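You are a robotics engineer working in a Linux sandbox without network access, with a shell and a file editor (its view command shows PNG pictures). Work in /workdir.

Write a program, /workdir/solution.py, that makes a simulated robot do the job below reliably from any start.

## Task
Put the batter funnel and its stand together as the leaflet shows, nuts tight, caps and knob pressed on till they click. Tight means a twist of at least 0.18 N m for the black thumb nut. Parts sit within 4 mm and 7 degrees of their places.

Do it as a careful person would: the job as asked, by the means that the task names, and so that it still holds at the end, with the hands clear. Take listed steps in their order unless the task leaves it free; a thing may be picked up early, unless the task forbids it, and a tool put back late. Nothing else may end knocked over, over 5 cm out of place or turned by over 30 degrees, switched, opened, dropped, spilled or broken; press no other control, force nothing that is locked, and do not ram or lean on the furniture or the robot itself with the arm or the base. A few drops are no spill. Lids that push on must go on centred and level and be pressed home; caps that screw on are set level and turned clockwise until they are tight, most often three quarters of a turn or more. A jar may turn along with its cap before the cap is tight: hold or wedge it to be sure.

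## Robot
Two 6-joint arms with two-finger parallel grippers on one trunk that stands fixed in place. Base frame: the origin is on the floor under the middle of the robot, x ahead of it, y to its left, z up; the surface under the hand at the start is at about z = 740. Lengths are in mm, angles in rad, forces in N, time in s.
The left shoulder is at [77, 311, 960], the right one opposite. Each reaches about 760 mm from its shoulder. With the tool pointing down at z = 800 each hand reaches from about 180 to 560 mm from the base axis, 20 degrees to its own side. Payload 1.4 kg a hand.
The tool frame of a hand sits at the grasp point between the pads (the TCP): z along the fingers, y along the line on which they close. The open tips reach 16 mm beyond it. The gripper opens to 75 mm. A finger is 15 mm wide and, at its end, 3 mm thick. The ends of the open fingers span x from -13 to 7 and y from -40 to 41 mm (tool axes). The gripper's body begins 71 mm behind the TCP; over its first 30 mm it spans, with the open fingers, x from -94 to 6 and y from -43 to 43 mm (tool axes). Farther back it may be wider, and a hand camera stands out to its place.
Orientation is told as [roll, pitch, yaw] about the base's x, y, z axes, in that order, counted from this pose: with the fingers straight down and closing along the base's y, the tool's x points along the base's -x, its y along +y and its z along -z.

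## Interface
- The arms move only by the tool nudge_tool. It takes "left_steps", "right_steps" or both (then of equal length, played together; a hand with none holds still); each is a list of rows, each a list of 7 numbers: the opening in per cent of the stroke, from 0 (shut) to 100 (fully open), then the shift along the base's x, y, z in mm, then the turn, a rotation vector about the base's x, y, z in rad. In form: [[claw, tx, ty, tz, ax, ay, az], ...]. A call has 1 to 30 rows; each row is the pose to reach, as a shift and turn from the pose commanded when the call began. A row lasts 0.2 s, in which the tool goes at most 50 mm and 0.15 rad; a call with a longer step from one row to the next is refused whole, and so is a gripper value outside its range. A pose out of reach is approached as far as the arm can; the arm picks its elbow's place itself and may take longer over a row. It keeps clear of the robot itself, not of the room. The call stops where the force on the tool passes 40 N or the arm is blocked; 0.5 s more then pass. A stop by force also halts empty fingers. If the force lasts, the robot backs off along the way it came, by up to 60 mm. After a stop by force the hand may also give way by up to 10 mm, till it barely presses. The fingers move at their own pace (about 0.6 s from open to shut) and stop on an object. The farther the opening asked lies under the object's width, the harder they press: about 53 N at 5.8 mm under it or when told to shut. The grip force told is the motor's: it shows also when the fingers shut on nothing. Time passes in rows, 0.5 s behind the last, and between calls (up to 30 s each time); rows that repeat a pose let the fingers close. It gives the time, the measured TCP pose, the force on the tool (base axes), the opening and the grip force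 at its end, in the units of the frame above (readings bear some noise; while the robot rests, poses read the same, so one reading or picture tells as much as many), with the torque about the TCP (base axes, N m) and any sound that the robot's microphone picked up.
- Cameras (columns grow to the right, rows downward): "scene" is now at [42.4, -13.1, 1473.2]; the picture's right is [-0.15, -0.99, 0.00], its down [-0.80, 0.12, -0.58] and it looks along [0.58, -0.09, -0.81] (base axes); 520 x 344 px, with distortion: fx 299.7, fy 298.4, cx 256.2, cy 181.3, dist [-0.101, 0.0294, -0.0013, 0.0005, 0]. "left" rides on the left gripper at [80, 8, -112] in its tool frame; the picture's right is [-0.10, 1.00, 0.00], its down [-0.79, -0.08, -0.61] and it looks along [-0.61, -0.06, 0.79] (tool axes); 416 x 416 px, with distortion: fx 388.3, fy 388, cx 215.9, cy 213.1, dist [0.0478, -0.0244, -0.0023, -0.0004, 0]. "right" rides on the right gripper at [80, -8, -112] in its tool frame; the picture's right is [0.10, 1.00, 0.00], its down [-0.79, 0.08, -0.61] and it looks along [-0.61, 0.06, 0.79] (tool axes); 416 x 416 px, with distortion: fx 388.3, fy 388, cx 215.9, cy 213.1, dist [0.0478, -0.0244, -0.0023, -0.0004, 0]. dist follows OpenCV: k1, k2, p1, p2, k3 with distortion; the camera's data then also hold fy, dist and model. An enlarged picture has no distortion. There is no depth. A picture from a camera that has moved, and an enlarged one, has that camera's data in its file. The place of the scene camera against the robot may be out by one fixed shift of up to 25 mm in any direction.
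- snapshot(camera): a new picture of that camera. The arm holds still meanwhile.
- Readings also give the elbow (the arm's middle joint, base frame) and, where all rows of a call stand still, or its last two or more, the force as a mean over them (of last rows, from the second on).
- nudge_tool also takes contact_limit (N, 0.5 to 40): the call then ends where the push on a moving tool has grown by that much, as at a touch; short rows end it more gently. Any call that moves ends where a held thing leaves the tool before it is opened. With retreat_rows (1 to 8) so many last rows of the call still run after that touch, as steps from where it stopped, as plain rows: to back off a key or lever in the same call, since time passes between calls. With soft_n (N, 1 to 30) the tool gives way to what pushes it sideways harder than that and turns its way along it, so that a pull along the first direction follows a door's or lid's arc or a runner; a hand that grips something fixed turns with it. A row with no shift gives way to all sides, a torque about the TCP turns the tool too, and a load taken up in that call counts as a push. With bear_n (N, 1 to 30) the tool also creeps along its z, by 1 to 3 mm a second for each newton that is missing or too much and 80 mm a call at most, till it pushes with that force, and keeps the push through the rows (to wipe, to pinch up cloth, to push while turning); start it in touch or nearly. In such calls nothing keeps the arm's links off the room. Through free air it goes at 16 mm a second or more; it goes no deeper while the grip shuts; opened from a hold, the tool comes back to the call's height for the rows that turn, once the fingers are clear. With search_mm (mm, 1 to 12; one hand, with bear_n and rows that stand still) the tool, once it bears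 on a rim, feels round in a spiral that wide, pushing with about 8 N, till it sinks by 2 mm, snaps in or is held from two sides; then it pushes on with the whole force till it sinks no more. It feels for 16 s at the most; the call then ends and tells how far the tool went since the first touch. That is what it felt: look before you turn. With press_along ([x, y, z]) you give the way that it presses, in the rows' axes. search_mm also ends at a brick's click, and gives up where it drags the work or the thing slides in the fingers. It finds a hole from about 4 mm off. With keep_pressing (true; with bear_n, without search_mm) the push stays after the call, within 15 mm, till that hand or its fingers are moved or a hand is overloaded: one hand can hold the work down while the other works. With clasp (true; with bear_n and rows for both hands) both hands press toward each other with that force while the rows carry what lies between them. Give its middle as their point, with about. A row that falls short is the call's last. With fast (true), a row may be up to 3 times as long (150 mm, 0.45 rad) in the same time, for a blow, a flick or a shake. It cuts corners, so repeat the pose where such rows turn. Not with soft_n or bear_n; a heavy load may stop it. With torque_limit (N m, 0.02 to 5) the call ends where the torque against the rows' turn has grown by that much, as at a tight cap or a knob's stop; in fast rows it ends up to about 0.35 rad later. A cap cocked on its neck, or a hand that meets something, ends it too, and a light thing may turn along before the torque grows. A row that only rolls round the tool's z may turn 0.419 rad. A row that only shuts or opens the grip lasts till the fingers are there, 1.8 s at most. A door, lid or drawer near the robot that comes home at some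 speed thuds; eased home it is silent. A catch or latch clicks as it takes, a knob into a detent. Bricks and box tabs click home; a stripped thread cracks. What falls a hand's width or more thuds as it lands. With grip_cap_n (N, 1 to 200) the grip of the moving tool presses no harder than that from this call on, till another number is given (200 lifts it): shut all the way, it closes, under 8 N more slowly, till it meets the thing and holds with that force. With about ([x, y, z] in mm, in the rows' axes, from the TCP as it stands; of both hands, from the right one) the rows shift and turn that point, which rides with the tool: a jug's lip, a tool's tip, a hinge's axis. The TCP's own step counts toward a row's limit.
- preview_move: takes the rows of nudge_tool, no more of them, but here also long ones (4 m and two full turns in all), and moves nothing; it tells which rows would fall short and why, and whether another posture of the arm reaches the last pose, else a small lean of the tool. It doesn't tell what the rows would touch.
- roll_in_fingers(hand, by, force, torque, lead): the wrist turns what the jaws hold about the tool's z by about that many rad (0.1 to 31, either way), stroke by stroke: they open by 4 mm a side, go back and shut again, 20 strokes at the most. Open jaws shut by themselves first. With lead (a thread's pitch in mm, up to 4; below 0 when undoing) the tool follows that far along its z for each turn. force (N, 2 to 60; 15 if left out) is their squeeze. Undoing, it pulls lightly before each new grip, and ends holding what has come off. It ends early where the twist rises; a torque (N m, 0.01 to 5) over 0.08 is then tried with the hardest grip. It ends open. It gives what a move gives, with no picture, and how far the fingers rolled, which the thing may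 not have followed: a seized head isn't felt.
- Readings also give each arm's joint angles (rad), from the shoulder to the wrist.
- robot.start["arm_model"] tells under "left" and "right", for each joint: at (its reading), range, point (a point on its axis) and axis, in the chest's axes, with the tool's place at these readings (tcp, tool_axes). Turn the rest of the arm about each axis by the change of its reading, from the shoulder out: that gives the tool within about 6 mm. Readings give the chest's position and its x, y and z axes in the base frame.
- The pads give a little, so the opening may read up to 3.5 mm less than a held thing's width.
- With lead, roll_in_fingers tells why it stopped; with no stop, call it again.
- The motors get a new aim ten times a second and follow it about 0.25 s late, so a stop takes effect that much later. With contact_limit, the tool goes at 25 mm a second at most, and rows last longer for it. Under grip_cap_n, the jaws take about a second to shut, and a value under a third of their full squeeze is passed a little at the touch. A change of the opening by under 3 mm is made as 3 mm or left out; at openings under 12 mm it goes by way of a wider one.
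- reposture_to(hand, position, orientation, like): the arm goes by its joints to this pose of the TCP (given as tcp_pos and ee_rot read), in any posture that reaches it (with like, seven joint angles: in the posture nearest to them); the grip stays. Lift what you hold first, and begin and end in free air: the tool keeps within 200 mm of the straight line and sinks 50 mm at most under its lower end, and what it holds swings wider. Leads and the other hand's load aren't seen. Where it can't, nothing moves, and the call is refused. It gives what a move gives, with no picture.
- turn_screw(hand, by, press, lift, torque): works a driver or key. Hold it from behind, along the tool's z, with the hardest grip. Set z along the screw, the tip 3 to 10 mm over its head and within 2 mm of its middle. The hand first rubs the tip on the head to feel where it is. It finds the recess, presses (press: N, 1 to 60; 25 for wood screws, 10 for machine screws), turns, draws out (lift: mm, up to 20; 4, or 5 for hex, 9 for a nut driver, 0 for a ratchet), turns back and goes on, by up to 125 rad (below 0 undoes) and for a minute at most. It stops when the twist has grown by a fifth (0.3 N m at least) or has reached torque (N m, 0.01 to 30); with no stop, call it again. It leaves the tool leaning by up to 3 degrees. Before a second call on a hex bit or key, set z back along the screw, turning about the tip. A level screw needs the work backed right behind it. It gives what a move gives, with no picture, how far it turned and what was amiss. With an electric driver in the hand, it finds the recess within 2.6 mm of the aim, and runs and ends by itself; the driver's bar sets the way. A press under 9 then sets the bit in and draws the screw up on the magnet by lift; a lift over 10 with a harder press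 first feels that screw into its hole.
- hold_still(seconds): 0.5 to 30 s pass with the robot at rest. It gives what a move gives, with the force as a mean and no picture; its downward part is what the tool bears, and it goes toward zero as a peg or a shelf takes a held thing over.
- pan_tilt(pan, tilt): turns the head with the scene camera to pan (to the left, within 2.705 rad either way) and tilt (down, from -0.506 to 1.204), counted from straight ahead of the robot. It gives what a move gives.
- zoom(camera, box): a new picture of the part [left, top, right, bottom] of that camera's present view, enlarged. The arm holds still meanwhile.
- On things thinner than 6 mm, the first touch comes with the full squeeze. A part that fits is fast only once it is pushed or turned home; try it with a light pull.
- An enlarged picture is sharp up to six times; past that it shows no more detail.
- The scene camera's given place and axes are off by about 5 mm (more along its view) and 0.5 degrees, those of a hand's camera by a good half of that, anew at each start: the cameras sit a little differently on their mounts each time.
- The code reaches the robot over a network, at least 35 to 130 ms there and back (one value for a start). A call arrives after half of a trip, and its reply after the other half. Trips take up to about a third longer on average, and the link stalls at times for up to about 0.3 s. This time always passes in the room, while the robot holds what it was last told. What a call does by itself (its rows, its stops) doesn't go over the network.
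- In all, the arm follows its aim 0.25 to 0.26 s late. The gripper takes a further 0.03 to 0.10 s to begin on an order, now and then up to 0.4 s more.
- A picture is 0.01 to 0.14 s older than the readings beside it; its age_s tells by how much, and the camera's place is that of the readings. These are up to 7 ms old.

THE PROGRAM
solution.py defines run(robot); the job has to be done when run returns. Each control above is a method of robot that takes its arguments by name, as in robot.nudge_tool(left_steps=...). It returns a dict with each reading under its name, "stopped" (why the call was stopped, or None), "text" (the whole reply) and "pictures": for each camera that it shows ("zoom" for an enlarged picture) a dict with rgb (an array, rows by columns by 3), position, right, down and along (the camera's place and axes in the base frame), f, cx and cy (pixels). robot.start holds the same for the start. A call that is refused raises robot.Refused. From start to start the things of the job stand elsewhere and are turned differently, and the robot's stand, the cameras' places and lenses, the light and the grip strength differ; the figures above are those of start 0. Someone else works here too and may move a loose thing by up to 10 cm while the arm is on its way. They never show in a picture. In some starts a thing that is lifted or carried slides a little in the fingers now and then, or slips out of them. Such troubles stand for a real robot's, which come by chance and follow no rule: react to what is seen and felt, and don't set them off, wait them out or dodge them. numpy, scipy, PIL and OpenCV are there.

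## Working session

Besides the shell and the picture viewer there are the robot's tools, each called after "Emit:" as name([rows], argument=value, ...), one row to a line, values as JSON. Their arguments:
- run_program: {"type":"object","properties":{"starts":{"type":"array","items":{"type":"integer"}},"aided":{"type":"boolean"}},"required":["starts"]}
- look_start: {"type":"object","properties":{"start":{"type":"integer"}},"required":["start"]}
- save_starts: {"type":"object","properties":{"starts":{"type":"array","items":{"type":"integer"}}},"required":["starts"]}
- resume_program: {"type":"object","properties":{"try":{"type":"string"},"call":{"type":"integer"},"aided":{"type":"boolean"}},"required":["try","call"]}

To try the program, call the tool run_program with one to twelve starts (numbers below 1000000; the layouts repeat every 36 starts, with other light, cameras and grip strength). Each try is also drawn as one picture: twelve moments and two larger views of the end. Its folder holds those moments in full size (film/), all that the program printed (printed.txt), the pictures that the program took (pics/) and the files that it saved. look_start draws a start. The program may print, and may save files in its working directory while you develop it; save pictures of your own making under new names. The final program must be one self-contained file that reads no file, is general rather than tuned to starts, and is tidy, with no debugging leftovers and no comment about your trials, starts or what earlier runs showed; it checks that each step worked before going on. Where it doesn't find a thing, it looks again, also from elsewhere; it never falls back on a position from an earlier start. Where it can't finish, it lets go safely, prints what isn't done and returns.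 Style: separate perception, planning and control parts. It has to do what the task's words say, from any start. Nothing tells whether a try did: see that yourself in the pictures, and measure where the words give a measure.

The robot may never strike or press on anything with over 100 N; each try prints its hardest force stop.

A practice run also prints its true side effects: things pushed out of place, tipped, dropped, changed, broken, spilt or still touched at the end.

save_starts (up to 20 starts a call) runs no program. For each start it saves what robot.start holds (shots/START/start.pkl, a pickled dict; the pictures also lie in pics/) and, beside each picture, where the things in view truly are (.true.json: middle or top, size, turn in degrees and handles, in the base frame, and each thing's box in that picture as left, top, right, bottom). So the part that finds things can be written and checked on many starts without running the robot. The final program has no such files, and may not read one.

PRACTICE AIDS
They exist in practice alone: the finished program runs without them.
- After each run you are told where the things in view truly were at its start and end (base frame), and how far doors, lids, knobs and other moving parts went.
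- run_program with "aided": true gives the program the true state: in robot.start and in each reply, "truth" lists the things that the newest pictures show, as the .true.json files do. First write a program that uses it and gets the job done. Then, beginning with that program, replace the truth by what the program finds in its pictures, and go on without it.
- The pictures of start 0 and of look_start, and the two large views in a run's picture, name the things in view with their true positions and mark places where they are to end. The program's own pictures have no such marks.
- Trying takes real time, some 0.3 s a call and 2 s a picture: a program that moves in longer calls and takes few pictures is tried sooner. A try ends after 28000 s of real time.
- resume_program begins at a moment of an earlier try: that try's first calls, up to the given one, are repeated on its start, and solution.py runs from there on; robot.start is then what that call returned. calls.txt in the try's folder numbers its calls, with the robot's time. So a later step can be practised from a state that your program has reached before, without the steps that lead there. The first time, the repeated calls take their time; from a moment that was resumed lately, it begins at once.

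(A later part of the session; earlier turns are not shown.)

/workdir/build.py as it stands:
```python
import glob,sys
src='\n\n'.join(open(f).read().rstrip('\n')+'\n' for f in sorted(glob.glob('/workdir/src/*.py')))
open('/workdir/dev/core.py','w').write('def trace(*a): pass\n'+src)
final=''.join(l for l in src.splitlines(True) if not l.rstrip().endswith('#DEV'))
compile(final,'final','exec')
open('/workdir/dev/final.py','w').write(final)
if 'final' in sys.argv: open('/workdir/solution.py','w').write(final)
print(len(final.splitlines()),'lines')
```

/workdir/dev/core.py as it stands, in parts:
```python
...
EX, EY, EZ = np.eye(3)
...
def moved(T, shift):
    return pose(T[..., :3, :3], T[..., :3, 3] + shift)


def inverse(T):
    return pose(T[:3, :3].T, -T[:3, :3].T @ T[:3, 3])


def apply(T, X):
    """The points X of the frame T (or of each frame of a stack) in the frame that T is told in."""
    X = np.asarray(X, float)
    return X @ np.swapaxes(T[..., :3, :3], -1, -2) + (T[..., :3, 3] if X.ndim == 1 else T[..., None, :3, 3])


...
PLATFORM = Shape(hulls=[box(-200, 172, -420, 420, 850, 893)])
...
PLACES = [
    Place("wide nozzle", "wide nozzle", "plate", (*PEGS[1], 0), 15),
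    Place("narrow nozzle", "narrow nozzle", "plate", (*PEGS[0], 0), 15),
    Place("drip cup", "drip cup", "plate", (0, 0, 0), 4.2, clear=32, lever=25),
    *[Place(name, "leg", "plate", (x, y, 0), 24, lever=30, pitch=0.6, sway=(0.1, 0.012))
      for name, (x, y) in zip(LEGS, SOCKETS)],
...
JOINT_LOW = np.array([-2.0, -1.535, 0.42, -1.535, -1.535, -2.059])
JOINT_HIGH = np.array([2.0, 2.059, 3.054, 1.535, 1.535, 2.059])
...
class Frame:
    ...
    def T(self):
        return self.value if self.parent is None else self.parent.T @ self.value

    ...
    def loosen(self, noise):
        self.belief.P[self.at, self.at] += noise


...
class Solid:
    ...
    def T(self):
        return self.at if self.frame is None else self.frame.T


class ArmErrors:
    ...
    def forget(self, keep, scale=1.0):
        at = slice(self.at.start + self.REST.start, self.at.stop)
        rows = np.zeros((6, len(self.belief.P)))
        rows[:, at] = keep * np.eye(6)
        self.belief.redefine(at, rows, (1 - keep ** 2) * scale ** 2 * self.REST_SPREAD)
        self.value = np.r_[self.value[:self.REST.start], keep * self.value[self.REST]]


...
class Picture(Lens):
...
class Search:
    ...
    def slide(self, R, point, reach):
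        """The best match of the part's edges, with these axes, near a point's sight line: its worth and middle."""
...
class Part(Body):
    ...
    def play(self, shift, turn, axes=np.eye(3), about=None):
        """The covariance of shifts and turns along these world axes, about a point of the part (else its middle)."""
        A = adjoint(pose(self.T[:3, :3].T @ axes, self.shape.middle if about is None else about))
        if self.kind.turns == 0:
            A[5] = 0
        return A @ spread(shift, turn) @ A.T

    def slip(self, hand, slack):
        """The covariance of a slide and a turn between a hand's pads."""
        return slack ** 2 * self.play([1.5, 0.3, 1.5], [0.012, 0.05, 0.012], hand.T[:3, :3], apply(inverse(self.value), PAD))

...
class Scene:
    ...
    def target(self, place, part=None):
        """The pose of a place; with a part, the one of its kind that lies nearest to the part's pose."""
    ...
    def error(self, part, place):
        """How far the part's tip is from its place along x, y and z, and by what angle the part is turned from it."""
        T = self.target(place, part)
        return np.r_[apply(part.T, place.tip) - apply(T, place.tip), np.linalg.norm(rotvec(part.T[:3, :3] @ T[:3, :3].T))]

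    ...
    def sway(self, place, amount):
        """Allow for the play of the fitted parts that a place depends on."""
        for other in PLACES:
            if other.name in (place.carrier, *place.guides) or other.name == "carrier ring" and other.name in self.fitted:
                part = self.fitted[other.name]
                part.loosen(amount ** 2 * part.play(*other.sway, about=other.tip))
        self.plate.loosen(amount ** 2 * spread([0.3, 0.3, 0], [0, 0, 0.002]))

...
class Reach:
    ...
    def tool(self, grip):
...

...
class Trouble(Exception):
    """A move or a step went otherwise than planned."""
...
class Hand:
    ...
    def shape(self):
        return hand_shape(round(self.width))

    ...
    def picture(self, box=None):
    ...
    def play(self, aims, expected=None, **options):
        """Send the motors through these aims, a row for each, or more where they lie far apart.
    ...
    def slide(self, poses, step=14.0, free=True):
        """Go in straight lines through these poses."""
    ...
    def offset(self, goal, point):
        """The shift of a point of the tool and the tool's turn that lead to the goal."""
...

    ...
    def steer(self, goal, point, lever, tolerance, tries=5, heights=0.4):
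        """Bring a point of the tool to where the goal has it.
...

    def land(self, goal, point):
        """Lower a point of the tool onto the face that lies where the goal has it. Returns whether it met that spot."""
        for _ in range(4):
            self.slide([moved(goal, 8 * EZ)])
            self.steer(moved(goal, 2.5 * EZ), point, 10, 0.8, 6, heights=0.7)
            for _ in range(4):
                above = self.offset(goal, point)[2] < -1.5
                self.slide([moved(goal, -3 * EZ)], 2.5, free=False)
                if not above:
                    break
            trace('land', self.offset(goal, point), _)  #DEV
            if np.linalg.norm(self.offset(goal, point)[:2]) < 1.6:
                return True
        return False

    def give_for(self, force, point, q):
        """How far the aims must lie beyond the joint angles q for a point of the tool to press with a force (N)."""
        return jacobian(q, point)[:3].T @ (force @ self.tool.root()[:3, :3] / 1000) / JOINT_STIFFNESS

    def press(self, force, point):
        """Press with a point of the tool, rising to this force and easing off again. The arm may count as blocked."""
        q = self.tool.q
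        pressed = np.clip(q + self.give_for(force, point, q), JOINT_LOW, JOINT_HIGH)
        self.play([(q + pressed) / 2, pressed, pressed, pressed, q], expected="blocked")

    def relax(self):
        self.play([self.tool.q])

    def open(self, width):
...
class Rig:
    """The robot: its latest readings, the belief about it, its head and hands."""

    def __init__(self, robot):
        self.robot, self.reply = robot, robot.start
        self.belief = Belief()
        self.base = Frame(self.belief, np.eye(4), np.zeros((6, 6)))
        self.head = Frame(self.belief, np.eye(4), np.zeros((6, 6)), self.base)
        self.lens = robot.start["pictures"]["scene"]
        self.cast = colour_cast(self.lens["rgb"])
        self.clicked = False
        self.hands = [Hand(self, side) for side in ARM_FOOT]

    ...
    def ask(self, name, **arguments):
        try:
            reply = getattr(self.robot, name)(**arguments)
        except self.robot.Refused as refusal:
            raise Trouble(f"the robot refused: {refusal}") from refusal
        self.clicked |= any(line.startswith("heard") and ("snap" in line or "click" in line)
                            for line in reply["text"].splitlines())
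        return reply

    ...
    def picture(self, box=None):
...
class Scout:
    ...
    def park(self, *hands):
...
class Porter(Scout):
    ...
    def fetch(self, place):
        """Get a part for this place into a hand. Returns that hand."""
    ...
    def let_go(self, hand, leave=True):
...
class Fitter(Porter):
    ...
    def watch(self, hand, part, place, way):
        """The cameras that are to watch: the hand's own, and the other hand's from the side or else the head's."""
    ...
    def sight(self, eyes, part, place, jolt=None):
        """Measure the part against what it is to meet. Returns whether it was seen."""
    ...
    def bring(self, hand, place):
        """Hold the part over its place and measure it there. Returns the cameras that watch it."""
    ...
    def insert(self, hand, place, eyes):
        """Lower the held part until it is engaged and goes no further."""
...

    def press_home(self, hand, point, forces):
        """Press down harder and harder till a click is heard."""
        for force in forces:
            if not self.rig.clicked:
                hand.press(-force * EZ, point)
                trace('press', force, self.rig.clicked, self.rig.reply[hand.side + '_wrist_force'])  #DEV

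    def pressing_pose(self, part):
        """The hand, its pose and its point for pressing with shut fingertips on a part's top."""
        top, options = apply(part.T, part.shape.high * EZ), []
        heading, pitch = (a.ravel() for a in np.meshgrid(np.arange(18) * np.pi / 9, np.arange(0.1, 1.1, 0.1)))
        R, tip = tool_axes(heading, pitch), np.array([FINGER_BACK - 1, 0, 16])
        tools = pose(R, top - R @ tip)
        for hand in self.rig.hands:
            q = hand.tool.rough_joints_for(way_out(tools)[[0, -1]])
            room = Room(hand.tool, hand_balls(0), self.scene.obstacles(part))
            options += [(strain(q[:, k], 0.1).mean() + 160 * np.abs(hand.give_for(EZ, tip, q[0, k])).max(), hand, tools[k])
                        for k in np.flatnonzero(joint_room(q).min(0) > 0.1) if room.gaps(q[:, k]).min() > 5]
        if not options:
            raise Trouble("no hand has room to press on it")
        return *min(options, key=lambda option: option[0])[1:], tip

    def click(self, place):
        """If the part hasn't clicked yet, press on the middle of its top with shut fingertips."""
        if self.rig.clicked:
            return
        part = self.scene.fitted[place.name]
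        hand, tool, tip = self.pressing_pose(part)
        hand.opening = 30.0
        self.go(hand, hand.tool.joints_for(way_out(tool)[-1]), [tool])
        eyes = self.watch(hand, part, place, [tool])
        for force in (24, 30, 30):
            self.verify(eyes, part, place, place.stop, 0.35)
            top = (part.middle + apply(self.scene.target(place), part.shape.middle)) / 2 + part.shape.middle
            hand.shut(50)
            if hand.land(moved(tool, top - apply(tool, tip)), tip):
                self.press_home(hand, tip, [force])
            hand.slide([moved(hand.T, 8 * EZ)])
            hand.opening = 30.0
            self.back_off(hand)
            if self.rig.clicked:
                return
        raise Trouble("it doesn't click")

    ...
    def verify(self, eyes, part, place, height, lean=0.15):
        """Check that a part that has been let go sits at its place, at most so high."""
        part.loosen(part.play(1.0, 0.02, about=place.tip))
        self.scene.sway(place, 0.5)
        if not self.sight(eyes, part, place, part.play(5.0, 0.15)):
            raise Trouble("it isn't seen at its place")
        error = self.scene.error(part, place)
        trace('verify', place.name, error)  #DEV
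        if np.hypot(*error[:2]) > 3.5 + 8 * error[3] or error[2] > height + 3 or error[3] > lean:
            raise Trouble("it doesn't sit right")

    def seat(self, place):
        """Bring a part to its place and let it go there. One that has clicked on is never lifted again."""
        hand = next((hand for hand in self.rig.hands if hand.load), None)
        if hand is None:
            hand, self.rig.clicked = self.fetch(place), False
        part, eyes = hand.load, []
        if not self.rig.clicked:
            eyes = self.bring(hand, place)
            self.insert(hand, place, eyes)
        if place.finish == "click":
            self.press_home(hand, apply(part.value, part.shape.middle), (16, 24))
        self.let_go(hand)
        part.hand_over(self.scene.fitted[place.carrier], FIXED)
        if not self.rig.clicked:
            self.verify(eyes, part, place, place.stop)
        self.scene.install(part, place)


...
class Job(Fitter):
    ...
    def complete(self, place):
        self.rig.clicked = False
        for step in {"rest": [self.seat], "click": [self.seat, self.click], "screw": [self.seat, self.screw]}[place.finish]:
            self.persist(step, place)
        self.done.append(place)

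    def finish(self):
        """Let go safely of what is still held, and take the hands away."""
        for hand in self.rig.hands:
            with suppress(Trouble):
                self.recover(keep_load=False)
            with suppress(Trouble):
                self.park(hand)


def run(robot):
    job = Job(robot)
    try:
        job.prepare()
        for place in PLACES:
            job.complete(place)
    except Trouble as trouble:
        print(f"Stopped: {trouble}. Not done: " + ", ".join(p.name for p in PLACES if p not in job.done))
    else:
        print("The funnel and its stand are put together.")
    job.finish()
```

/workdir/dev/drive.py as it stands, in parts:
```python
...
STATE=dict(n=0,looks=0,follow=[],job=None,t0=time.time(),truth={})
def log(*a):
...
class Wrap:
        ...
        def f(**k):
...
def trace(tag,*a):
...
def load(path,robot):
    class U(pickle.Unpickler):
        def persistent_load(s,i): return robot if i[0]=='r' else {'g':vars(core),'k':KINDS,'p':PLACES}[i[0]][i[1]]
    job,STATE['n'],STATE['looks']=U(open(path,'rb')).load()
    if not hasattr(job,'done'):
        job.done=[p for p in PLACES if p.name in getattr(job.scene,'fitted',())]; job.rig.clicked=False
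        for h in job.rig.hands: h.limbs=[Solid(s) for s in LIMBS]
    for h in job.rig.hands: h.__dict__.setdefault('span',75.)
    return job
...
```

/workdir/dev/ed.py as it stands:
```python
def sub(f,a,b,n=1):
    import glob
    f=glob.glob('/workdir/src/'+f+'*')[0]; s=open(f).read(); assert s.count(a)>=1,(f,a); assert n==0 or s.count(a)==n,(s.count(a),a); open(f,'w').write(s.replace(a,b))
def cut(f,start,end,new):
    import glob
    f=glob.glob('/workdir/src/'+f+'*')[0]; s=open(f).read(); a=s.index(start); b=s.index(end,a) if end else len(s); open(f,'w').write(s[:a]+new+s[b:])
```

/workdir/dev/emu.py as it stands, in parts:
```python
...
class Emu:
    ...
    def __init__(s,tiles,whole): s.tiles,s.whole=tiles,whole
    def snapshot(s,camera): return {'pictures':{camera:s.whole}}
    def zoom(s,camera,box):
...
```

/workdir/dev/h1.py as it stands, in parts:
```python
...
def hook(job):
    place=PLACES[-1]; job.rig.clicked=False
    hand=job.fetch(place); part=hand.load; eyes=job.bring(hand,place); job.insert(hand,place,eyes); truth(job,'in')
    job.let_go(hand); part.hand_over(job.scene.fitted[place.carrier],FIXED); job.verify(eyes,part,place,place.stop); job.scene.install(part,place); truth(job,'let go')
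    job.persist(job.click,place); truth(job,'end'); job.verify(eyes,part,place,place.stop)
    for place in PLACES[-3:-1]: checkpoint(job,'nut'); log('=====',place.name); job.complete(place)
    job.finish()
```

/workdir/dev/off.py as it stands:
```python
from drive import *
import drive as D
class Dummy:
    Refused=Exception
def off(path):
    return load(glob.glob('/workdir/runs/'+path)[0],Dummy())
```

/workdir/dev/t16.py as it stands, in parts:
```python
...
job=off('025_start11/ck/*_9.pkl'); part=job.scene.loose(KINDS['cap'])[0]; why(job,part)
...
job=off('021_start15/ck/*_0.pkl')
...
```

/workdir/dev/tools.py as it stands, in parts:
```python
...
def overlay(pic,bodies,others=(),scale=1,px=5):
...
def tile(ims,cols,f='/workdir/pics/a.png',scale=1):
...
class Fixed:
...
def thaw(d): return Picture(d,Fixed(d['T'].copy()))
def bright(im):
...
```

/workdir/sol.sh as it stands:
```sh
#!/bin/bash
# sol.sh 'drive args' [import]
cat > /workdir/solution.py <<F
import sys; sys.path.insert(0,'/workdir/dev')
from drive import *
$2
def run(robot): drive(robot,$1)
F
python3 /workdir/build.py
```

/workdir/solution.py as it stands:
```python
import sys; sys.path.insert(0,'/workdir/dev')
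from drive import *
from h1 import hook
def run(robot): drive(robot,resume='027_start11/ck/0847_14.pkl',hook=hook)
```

```bash
cd /workdir
cat > /tmp/e.py <<'E'
import sys; sys.path.insert(0,'/workdir/dev')
from ed import *
cut('i_','    def land(','    def give_for(','''    def land(self, goal, point):
        """Bring a point of the tool down to the face that lies where the goal has it. Returns whether it met that spot."""
        for _ in range(3):
            self.slide([moved(goal, 7 * EZ)])
            self.steer(moved(goal, 2.5 * EZ), point, 10, 1.0, heights=0.7)
            self.steer(goal, point, 10, 0.7, heights=0.7)
            miss = self.offset(goal, point)
            trace('land', miss, _)  #DEV
            if np.hypot(*miss[:2]) < 1.2 and miss[2] > -1.3:
                return True
        return False

''')
cut('i_','    def press(','    def relax(','''    def press(self, force, point, rocking=0.0):
        """Press down with a point of the tool, rising to a force and easing off again. The arm may count as blocked."""
        q, asides = self.tool.q, np.repeat([EX, EY, -EX, -EY], 2, 0) * rocking if rocking else []
        forces = [-force / 2 * EZ, *[-force * EZ] * 3, *(aside - force * EZ for aside in asides), 0 * EZ]
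        self.play([np.clip(q + self.give_for(F, point, q), JOINT_LOW, JOINT_HIGH) for F in forces], expected="blocked")

''')
cut('j_','    def press_home(','    def pressing_pose(','')
sub('j_','''        if place.finish == "click":
            self.press_home(hand, apply(part.value, part.shape.middle), (16, 24))
''','''        for force in (16, 24):
            if place.finish == "click" and not self.rig.clicked:
                hand.press(force, apply(part.value, part.shape.middle))
                trace('press', force, self.rig.clicked, self.rig.reply[hand.side + '_wrist_force'])  #DEV
''')
sub('j_','for force in (24, 30, 30):','for force, rocking in ((26, 0), (31, 4), (31, 6)):')
sub('j_','''                self.press_home(hand, tip, [force])
''','''                hand.press(force, tip, rocking)
                trace('press', force, self.rig.clicked, self.rig.reply[hand.side + '_wrist_force'])  #DEV
''')
sub('i_','''        self.clicked |= any(line.startswith("heard") and ("snap" in line or "click" in line)
                            for line in reply["text"].splitlines())
''','''        heard = " ".join(line for line in reply["text"].splitlines() if line.startswith("heard"))
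        clicks = heard.count("snap") + heard.count("click")
        self.clicked |= clicks > 0
        self.popped = max(self.popped + heard.count("pop") - clicks, 0)
''')
sub('i_','''        self.clicked = False
        self.hands''','''        self.clicked, self.popped = False, 0
        self.hands''')
sub('i_','''    """The robot: its latest readings, the belief about it, its head and hands."""''','''    """The robot: its latest readings, the belief about it, its head and hands.

    It listens for parts that click on, and counts those that have popped off again.
    """''')
sub('j_','''        self.done.append(place)
''','''        self.done.append(place)

    def mend(self):
        """Put back the caps or the knob that were heard to pop off: those that are gone first, then the highest."""
        scene, heights = self.scene, {}
        self.park(*self.rig.hands)
        for place in [place for place in self.done if place.finish == "click"]:
            part = scene.fitted[place.name]
            try:
                eyes = self.watch(self.rig.hands[place.at[1] < 0], part, place, [])
                heights[place] = self.verify([eyes[1]], part, place, place.stop + 2, 0.35)
            except Trouble:
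                heights[place] = np.inf
        for place in sorted(heights, key=heights.get, reverse=True):
            if self.rig.popped and heights[place] == np.inf:
                scene.fitted.pop(place.name).state = "missing"
                self.done.remove(place)
                self.complete(place)
            elif self.rig.popped:
                self.rig.clicked = False
                with suppress(Trouble):
                    self.click(place)
        if self.rig.popped:
            raise Trouble("a cap has popped off and doesn't click on again")
''')
sub('j_','''            raise Trouble("it doesn't sit right")
''','''            raise Trouble("it doesn't sit right")
        return error[2]
''')
sub('j_','''            job.complete(place)
    except''','''            job.complete(place)
            if job.rig.popped:
                job.mend()
    except''')
E
python3 /tmp/e.py; sed -i "s/    for h in job.rig.hands: h.__dict__.setdefault('span',75.)/&\n    job.rig.__dict__.setdefault('popped',0)/; s/job.complete(place)$/job.complete(place)\n                if job.rig.popped: log('MEND'); job.mend()/" dev/drive.py;  sed -i '/for place in PLACES\[-3/d; /job.finish/d' dev/h1.py; ./sol.sh "resume='027_start11/ck/0847_14.pkl',hook=hook" "from h1 import hook"; sed -i "s/'pictures':{/'text':'','pictures':{/; s/dict(pictures=/dict(text='',pictures=/" dev/emu.py; cat dev/emu.py dev/t15.py dev/t16.py
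```

```text
2706 lines
"""offline emulation of the head camera from saved 6x tiles"""
from off import *
NAMES={'stand leg':'leg','leg cap':'cap','steel batter funnel':'funnel','valve spring':'spring','valve bridge':'bridge','black thumb nut':'thumb nut','valve knob':'knob'}
class Emu:
    Refused=Exception
    def __init__(s,tiles,whole): s.tiles,s.whole=tiles,whole
    def snapshot(s,camera): return {'text':'','pictures':{camera:s.whole}}
    def zoom(s,camera,box):
        w=s.whole; K=np.array([[w['f'],0,w['cx']],[0,w['fy'],w['cy']],[0,0,1]])
        n=cv2.undistortPoints(np.array([[box[:2]],[box[2:]]],float),K,np.array(w['dist']))[:,0]
        f=520/(n[1,0]-n[0,0]); c=np.array([260,172])-n.mean(0)*f; d=dict(w,f=f,fy=f,cx=c[0],cy=c[1],dist=np.zeros(5))
        Kd=np.array([[f,0,c[0]],[0,f,c[1]],[0,0,1]]); out=np.zeros((344,520,3),np.float32); wt=np.zeros((344,520),np.float32)+1e-6
        for t in s.tiles:
            h,ww=t['rgb'].shape[:2]; Kt=np.array([[t['f'],0,t['cx']],[0,t.get('fy',t['f']),t['cy']],[0,0,1]])
            H=Kd@camera_pose(w)[:3,:3].T@camera_pose(t)[:3,:3]@np.linalg.inv(Kt)
            m=np.minimum.outer(np.minimum(np.arange(h),np.arange(h)[::-1]),np.minimum(np.arange(ww),np.arange(ww)[::-1])).astype(np.float32)**3
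            m=cv2.warpPerspective(m,H,(520,344))
            if m.max()>0:
                src=t['rgb'] if f>.6*t['f'] else cv2.GaussianBlur(t['rgb'],(0,0),.4*t['f']/f)
                out+=cv2.warpPerspective(src,H,(520,344),flags=cv2.INTER_CUBIC)*m[...,None]; wt+=m
        d['rgb']=np.where(wt[...,None]>1e-3,out/wt[...,None],np.median(w['rgb'],(0,1))).astype(np.uint8); return {'text':'','pictures':{'zoom':d}}
def case(n):
    job=off(f'020_start{n}/ck/*_survey.pkl'); tiles,things,whole=pickle.load(open(f'/workdir/runs/020_start{n}/mosaic.pkl','rb'))
    job.rig.robot=Emu(tiles,whole); ring=[t for t in things if t['name']=='carrier ring'][0]['centre']; O=np.array([ring[0]+22,ring[1]-310,0.])
    truth=[(NAMES.get(t['name'],t['name']),np.array(t['centre'])-O,t.get('tilt'),t['yaw']) for t in things if NAMES.get(t['name'],t['name']) in KINDS]
    return job,truth
CASES=[0,1,2,3,4,5,6,8,13,14,15,16]
from off import *
def why(job,part,T=None,lift=30.,caution=1.,spare=14.):
    grips=grips_for(part.kind,spare); T=part.T if T is None else T
    print(part.kind.name,apply(T,part.shape.middle),'base',apply(inverse(job.rig.base.T),apply(T,part.shape.middle)),'tilt',np.degrees(np.arccos(T[2,2])).round())
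    for hand in job.rig.hands:
        r=job.reach(hand,part,grips,T,lift=lift,caution=caution)
        tools=r.tools; ok=np.isfinite(grips.cost)[:,None]&(tools[...,2,2]<.3)
        q=hand.tool.rough_joints_for(tools); j=ok&(joint_room(q)>.1)&(joint_room(hand.tool.rough_joints_for(moved(tools,lift*EZ)))>.1)
        a=np.isfinite(r.cost)
        for g in range(len(r.cost)): r.check(g)
        b=np.isfinite(r.cost)
        print(' ',hand.side,'down',ok.sum(),'joints',j.sum(),'floors',a.sum(),'all',b.sum(),'pitches',sorted(set(np.degrees(grips.pitch[b.any(1)]).round().astype(int).tolist())))
if __name__=='__main__':
    job=off('025_start11/ck/*_9.pkl'); part=job.scene.loose(KINDS['cap'])[0]; why(job,part)
    for T,l in resting_places(job.scene,part)[:10]: why(job,part,T)
    why(job,part,job.scene.target(PLACES[9]))
    job=off('021_start15/ck/*_0.pkl')
    for p in job.scene.known():
        if not p.kind.large: why(job,p)
from t15 import *
core.trace=lambda *a: print(*a)
job=off('025_start11/ck/*_9.pkl'); part=job.scene.loose(KINDS['cap'])[0]; why(job,part)
t=time.time(); p=job.plan([part],PLACES[9]); print(time.time()-t, p[3].T)
job=off('021_start15/ck/*_0.pkl')
for p in job.scene.known():
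    if p.middle[0]<-165: why(job,p,spare=7.)
```

Emit:
resume_program(try="027_start11", call=847, aided=true)

```text
start 11: the program ran to its end; ended at 911 s after 115 calls; force stops 0; side effects: none; picture: runs/030_start11/film.png
truly, at the start (base frame, mm): stand leg middle [610.0, 297.0, 828.0], turned -90.0 degrees; stand leg middle [610.0, 239.0, 828.0], turned -90.0 degrees; drip cup middle [507.0, 147.0, 763.0], turned -10.0 degrees; narrow nozzle middle [491.0, -222.0, 763.0], turned -136.0 degrees; wide nozzle middle [337.0, -171.0, 763.0], turned -114.0 degrees; carrier ring middle [463.0, 280.0, 785.0], turned -90.0 degrees; steel batter funnel middle [595.0, -381.0, 815.0], turned -134.0 degrees; valve rod middle [600.0, -185.0, 832.0], turned -90.0 degrees; valve spring middle [356.0, -229.0, 765.0], turned -94.0 degrees; valve bridge middle [440.0, -340.0, 765.0], turned -90.0 degrees; leg cap middle [298.0, -9.0, 747.0], turned -8.0 degrees; leg cap middle [444.0, 129.0, 759.0], turned -5.0 degrees; leg cap middle [607.0, 149.0, 759.0], turned 76.0 degrees; black thumb nut middle [370.0, -300.0, 759.0], turned -90.0 degrees; black thumb nut middle [335.0, -436.0, 759.0], turned -42.0 degrees; valve knob middle [401.0, -177.0, 763.0], turned 118.0 degrees
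truly, at the end (base frame, mm): stand leg middle [431.0, -84.0, 842.0], turned -135.0 degrees; stand leg middle [431.0, 24.0, 842.0], turned -120.0 degrees; drip cup middle [485.0, -31.0, 777.0], turned -58.0 degrees; narrow nozzle middle [387.0, -6.0, 777.0], turned -93.0 degrees; wide nozzle middle [387.0, -54.0, 777.0], turned -128.0 degrees; carrier ring middle [494.0, -30.0, 925.0], turned -90.0 degrees; steel batter funnel middle [486.0, -30.0, 866.0], turned -90.0 degrees; valve rod middle [485.0, -31.0, 885.0], turned -76.0 degrees; valve spring middle [486.0, -31.0, 916.0], turned -80.0 degrees; valve bridge middle [484.0, -30.0, 925.0], turned 90.0 degrees; leg cap middle [431.0, -84.0, 916.0], turned -102.0 degrees; leg cap middle [561.0, -30.0, 916.0], turned -37.0 degrees; leg cap middle [431.0, 25.0, 916.0], turned 59.0 degrees; black thumb nut middle [370.0, -300.0, 759.0], turned -90.0 degrees; valve knob middle [485.0, -31.0, 965.0], turned 132.0 degrees; enamel foot plate middle [473.0, -30.0, 771.0], turned -90.0 degrees
knob: it doesn't click
```

```bash
cd /workdir; grep -E "TEXT|TROUBLE|land|press|TRUTH|verify|STOP" runs/030_start11/log.txt | cut -c1-130;  awk '{n=substr($1,2)+0} n>=893' runs/030_start11/log.txt | grep steer | head -8
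```

```text
[881 822s] TRUTH in [(' rod', [486.0, -31.0, 885.0], 1), ('knob', [485.0, -30.0, 968.0], 1)]
[886 826s] verify knob [-0.2 -0.3  0.8  0. ]
[887 826s] TRUTH let go [(' rod', [485.0, -31.0, 885.0], 0), ('knob', [485.0, -31.0, 966.0], 0)]
[892 838s] verify knob [-0.1 -0.4  0.7  0. ]
[904 848s] land [-1.  -0.6 -0.3 -0.  -0.   0. ] 0
[905 850s] press 26 False [-2.8, -3.3, -2.7]
[909 853s] verify knob [ 0.3 -0.6  0.6  0. ]
[918 861s] land [-1.   0.2 -0.6 -0.  -0.  -0. ] 0
[919 866s] press 31 False [-3.6, -2.6, -1.9]
[923 868s] verify knob [ 0.2 -0.2 -0.8  0.1]
[928 874s] land [-0.1  0.1  0.4 -0.   0.   0. ] 0
[929 879s] press 31 False [-4.2, -4.5, -3.0]
[931 882s] TROUBLE knob it doesn't click
[937 885s] verify knob [ 0.2 -0.3 -0.8  0.1]
[946 893s] land [ 0.1 -0.2  0.4 -0.  -0.   0. ] 0
[947 895s] press 26 False [1.5, 2.5, 1.9]
[951 898s] verify knob [-0.3  0.2 -1.   0. ]
[956 903s] land [-0.   0.1 -0.9  0.   0.  -0. ] 0
[957 903s] TEXT heard: snap
[957 908s] press 31 True [-3.6, -3.5, -2.7]
[960 910s] TRUTH end [(' rod', [485.0, -31.0, 885.0], 0), ('knob', [485.0, -31.0, 965.0], 0)]
[962 910s] verify knob [-0.2  0.  -0.4  0. ]
[899 844s] steer right [ 0.  -0.  -0.2 -2.7 -9.6 -5.3] 4
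[904 848s] steer right [ -1.   -0.6  -0.3 -12.   -9.6  17.6] 4
[913 857s] steer right [-0.5 -0.1  0.8 -5.1  8.2  0.6] 2
[918 861s] steer right [ -1.    0.2  -0.6 -15.3  -7.3 -21.6] 4
[926 872s] steer right [-0.2  0.1 -1.3  3.   4.   4.3] 1
[928 874s] steer right [-0.1  0.1  0.4 -0.1  4.3 11.4] 2
[944 891s] steer right [  0.7  -0.6  -2.3 -15.4 -24.6   1.9] 4
[946 893s] steer right [  0.1  -0.2   0.4  -0.7 -29.7   0.5] 2
```

```bash
cd /workdir && cat > dev/h1.py <<'E'
from drive import *
def truth(job):
    job.rig.picture(); return [(x['centre'],x.get('tilt')) for x in STATE['last_truth'] if 'knob' in x['name'] or 'rod' in x['name']]
def hook(job):
    place=PLACES[-1]; job.rig.clicked=False
    hand=job.fetch(place); part=hand.load; eyes=job.bring(hand,place); job.insert(hand,place,eyes)
    q=hand.tool.q; pt=apply(part.value,part.shape.middle); log('pose',hand.T[:3,2]*100,pt)
    for F in (0,10,16,20,24,28,32):
        p=q+hand.give_for(-F*EZ,pt,q); st=hand.play([p,p,p],expected='blocked')
        part.loosen(part.slip(hand,2)); hand.tool.forget(.5,4); job.scene.sway(place,1.); job.sight(eyes,part,place,part.slip(hand,4))
        log('F',F,st,job.rig.clicked,job.rig.reply[hand.side+'_wrist_force'],'in hand',apply(part.value,part.shape.middle),'err',job.scene.error(part,place)[:3],'tilt',part.T[:2,2]*57,truth(job))
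        if job.rig.clicked or st: break
    hand.play([q]); job.let_go(hand); log('F end',truth(job))
E
./sol.sh "resume='027_start11/ck/0847_14.pkl',hook=hook" "from h1 import hook"
```

```text
2706 lines
```

Emit:
resume_program(try="027_start11", call=847, aided=true)

```text
start 11: the program ran to its end; ended at 837 s after 59 calls; force stops 0; side effects: none; picture: runs/031_start11/film.png
truly, at the start (base frame, mm): stand leg middle [610.0, 297.0, 828.0], turned -90.0 degrees; stand leg middle [610.0, 239.0, 828.0], turned -90.0 degrees; drip cup middle [507.0, 147.0, 763.0], turned -10.0 degrees; narrow nozzle middle [491.0, -222.0, 763.0], turned -136.0 degrees; wide nozzle middle [337.0, -171.0, 763.0], turned -114.0 degrees; carrier ring middle [463.0, 280.0, 785.0], turned -90.0 degrees; steel batter funnel middle [595.0, -381.0, 815.0], turned -134.0 degrees; valve rod middle [600.0, -185.0, 832.0], turned -90.0 degrees; valve spring middle [356.0, -229.0, 765.0], turned -94.0 degrees; valve bridge middle [440.0, -340.0, 765.0], turned -90.0 degrees; leg cap middle [298.0, -9.0, 747.0], turned -8.0 degrees; leg cap middle [444.0, 129.0, 759.0], turned -5.0 degrees; leg cap middle [607.0, 149.0, 759.0], turned 76.0 degrees; black thumb nut middle [370.0, -300.0, 759.0], turned -90.0 degrees; black thumb nut middle [335.0, -436.0, 759.0], turned -42.0 degrees; valve knob middle [401.0, -177.0, 763.0], turned 118.0 degrees
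truly, at the end (base frame, mm): stand leg middle [431.0, -84.0, 842.0], turned -135.0 degrees; stand leg middle [431.0, 24.0, 842.0], turned -120.0 degrees; drip cup middle [485.0, -31.0, 777.0], turned -58.0 degrees; narrow nozzle middle [387.0, -6.0, 777.0], turned -93.0 degrees; wide nozzle middle [387.0, -54.0, 777.0], turned -128.0 degrees; carrier ring middle [494.0, -30.0, 925.0], turned -90.0 degrees; steel batter funnel middle [486.0, -31.0, 866.0], turned -90.0 degrees; valve rod middle [486.0, -31.0, 885.0], turned -75.0 degrees; valve spring middle [487.0, -32.0, 916.0], turned -78.0 degrees; valve bridge middle [486.0, -31.0, 925.0], turned 90.0 degrees; leg cap middle [431.0, -84.0, 916.0], turned -101.0 degrees; leg cap middle [562.0, -31.0, 916.0], turned -36.0 degrees; leg cap middle [431.0, 24.0, 916.0], turned 60.0 degrees; black thumb nut middle [370.0, -300.0, 759.0], turned -90.0 degrees; black thumb nut middle [335.0, -436.0, 759.0], turned -42.0 degrees; valve knob middle [486.0, -31.0, 965.0], turned 134.0 degrees
```

```bash
cd /workdir && grep -E "TEXT|TROUBLE|\] F |pose|STOP|Error" runs/031_start11/log.txt | cut -c1-200
```

```text
[881 823s] pose [ 44.1  31.6 -84. ] [2.7 0.1 8.8]
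[885 825s] F 0 False False [0.6, -0.6, 0.8] in hand [3.2 0.1 8.1] err [2.  1.2 1.4] tilt [-0.7 -2.1] [([487.0, -30.0, 885.0], 1), ([489.0, -30.0, 967.0], 4)]
[889 827s] F 10 False False [2.3, 1.2, 11.7] in hand [2.9 0.1 8.6] err [ 3.5 -3.9  0.5] tilt [-0.1 -0.2] [([486.0, -31.0, 885.0], 0), ([487.0, -31.0, 966.0], 3)]
[893 828s] F 16 False False [1.4, 0.5, 16.2] in hand [2.9 0.2 9.6] err [ 2.6 -7.5 -1.3] tilt [-0.3 -0.8] [([486.0, -31.0, 885.0], 0), ([486.0, -32.0, 965.0], 3)]
[897 830s] F 20 False False [-0.5, -0.5, 18.7] in hand [3.1 0.  8.1] err [  4.1 -11.   -1.6] tilt [-0.5 -2.6] [([486.0, -31.0, 885.0], 0), ([487.0, -32.0, 965.0], 3)]
[898 830s] TEXT heard: snap
[901 832s] F 24 False True [-1.6, -1.2, 20.5] in hand [ 3.2 -0.   7.9] err [  3.8 -11.2  -1.9] tilt [-0.3 -2.8] [([486.0, -32.0, 885.0], 0), ([487.0, -33.0, 965.0], 3)]
[906 837s] F end [([486.0, -31.0, 885.0], 0), ([486.0, -31.0, 965.0], 0)]
```

```bash
cd /workdir
cat > /tmp/e.py <<'E'
import sys; sys.path.insert(0,'/workdir/dev')
from ed import *
sub('j_','for force in (16, 24):','for force in (17, 26, 32):')
sub('i_','*[-force * EZ] * 3,','*[-force * EZ] * 5,')
sub('j_','for force, rocking in ((26, 0), (31, 4), (31, 6)):','for force, rocking in ((28, 0), (33, 3), (36, 5)):')
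sub('j_','''            top = (part.middle + apply(self.scene.target(place), part.shape.middle)) / 2 + part.shape.middle
''','''            top = apply(part.T, part.shape.high * EZ) - 20 * part.T[:3, 2] * [1, 1, 0]
''')
sub('j_','''        """If the part hasn't clicked yet, press on the middle of its top with shut fingertips."""''','''        """If the part hasn't clicked yet, press on its top with shut fingertips, a little against its lean."""''')
E
python3 /tmp/e.py; python3 build.py; cat > dev/t24.py <<'E'
from off import *
job=off('026_start11/ck/0679_10.pkl'); B=job.rig.base.T; print(B[:3,3]); ims=[]
for k in (311,337,341,343,344,345):
    d,gs,_=pickle.load(open(f'/workdir/runs/026_start11/looks/{k:03d}.pkl','rb')); pic=thaw(d); pic.rgb=bright(pic.rgb)
    print(k,apply(inverse(B),pic.T[:3,3]),pic.T[:3,2]*100,pic.f[0])
    ims.append(overlay(pic,[Fixed(B,PLATFORM)],px=8))
d=pickle.load(open('/workdir/runs/020_start15/mosaic.pkl','rb'))[2]
j=off('020_start15/ck/*_survey.pkl'); pic=Picture(d,j.rig.head); pic.rgb=bright(pic.rgb); ims.append(overlay(pic,[Fixed(j.rig.base.T,PLATFORM)],px=8))
tile(ims[:3]+ims[-1:],4,scale=.8)
E
cd dev; python3 t24.py
```

```text
2706 lines
[-479.6   29.6   -1.8]
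311 [ 277.8  -11.1 1067.7] [ 10.   -2.1 -99.5] 476.6
337 [ 279.1   45.3 1064.5] [  8.4  -2.2 -99.6] 471.3
341 [ 270.9 -179.  1068.5] [  7.8   1.5 -99.7] 479.0
343 [ 270.8 -179.1 1068.6] [  7.8   1.5 -99.7] 471.6
344 [ 270.8 -179.2 1068.6] [  7.9   1.5 -99.7] 486.6
345 [ 314.4  -96.3 1099.8] [  9.3  -0.  -99.6] 492.6
```

View /workdir/pics/a.png

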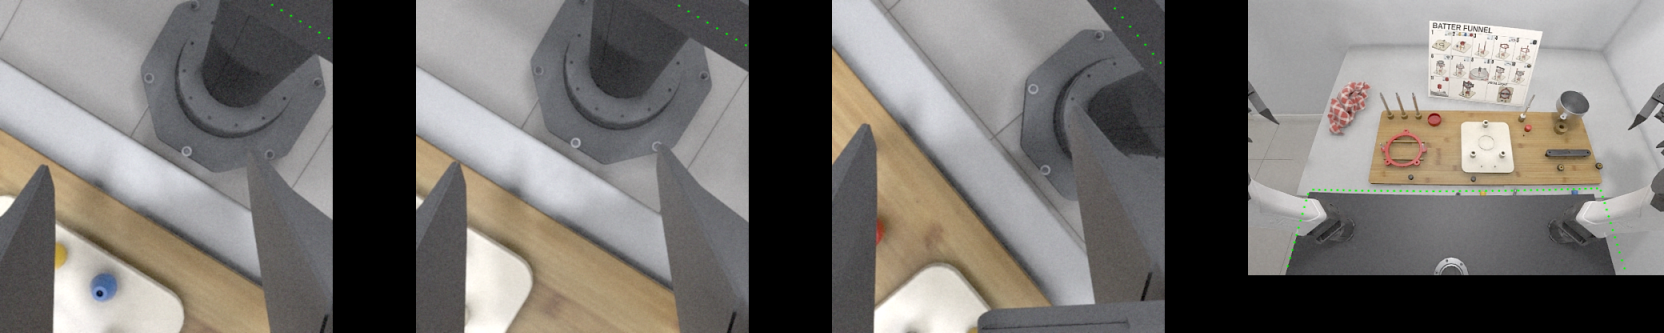

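```bash
cd /workdir && wc -l src/*.py && cat dev/t24.py && ls runs | tail -15
```

```text
   251 src/a_geometry.py
   261 src/b_shapes.py
    82 src/c_kinematics.py
   170 src/d_belief.py
   246 src/e_matching.py
   333 src/f_finding.py
   227 src/g_scene.py
   319 src/h_planning.py
   283 src/i_control.py
   537 src/j_job.py
  2709 total
from off import *
job=off('026_start11/ck/0679_10.pkl'); B=job.rig.base.T; print(B[:3,3]); ims=[]
for k in (311,337,341,343,344,345):
    d,gs,_=pickle.load(open(f'/workdir/runs/026_start11/looks/{k:03d}.pkl','rb')); pic=thaw(d); pic.rgb=bright(pic.rgb)
    print(k,apply(inverse(B),pic.T[:3,3]),pic.T[:3,2]*100,pic.f[0])
    ims.append(overlay(pic,[Fixed(B,PLATFORM)],px=8))
d=pickle.load(open('/workdir/runs/020_start15/mosaic.pkl','rb'))[2]
j=off('020_start15/ck/*_survey.pkl'); pic=Picture(d,j.rig.head); pic.rgb=bright(pic.rgb); ims.append(overlay(pic,[Fixed(j.rig.base.T,PLATFORM)],px=8))
tile(ims[:3]+ims[-1:],4,scale=.8)
020_start5
020_start6
020_start8
021_start11
021_start15
022_start11
023_start11
024_start11
025_start11
026_start11
027_start11
028_start11
029_start11
030_start11
031_start11
```

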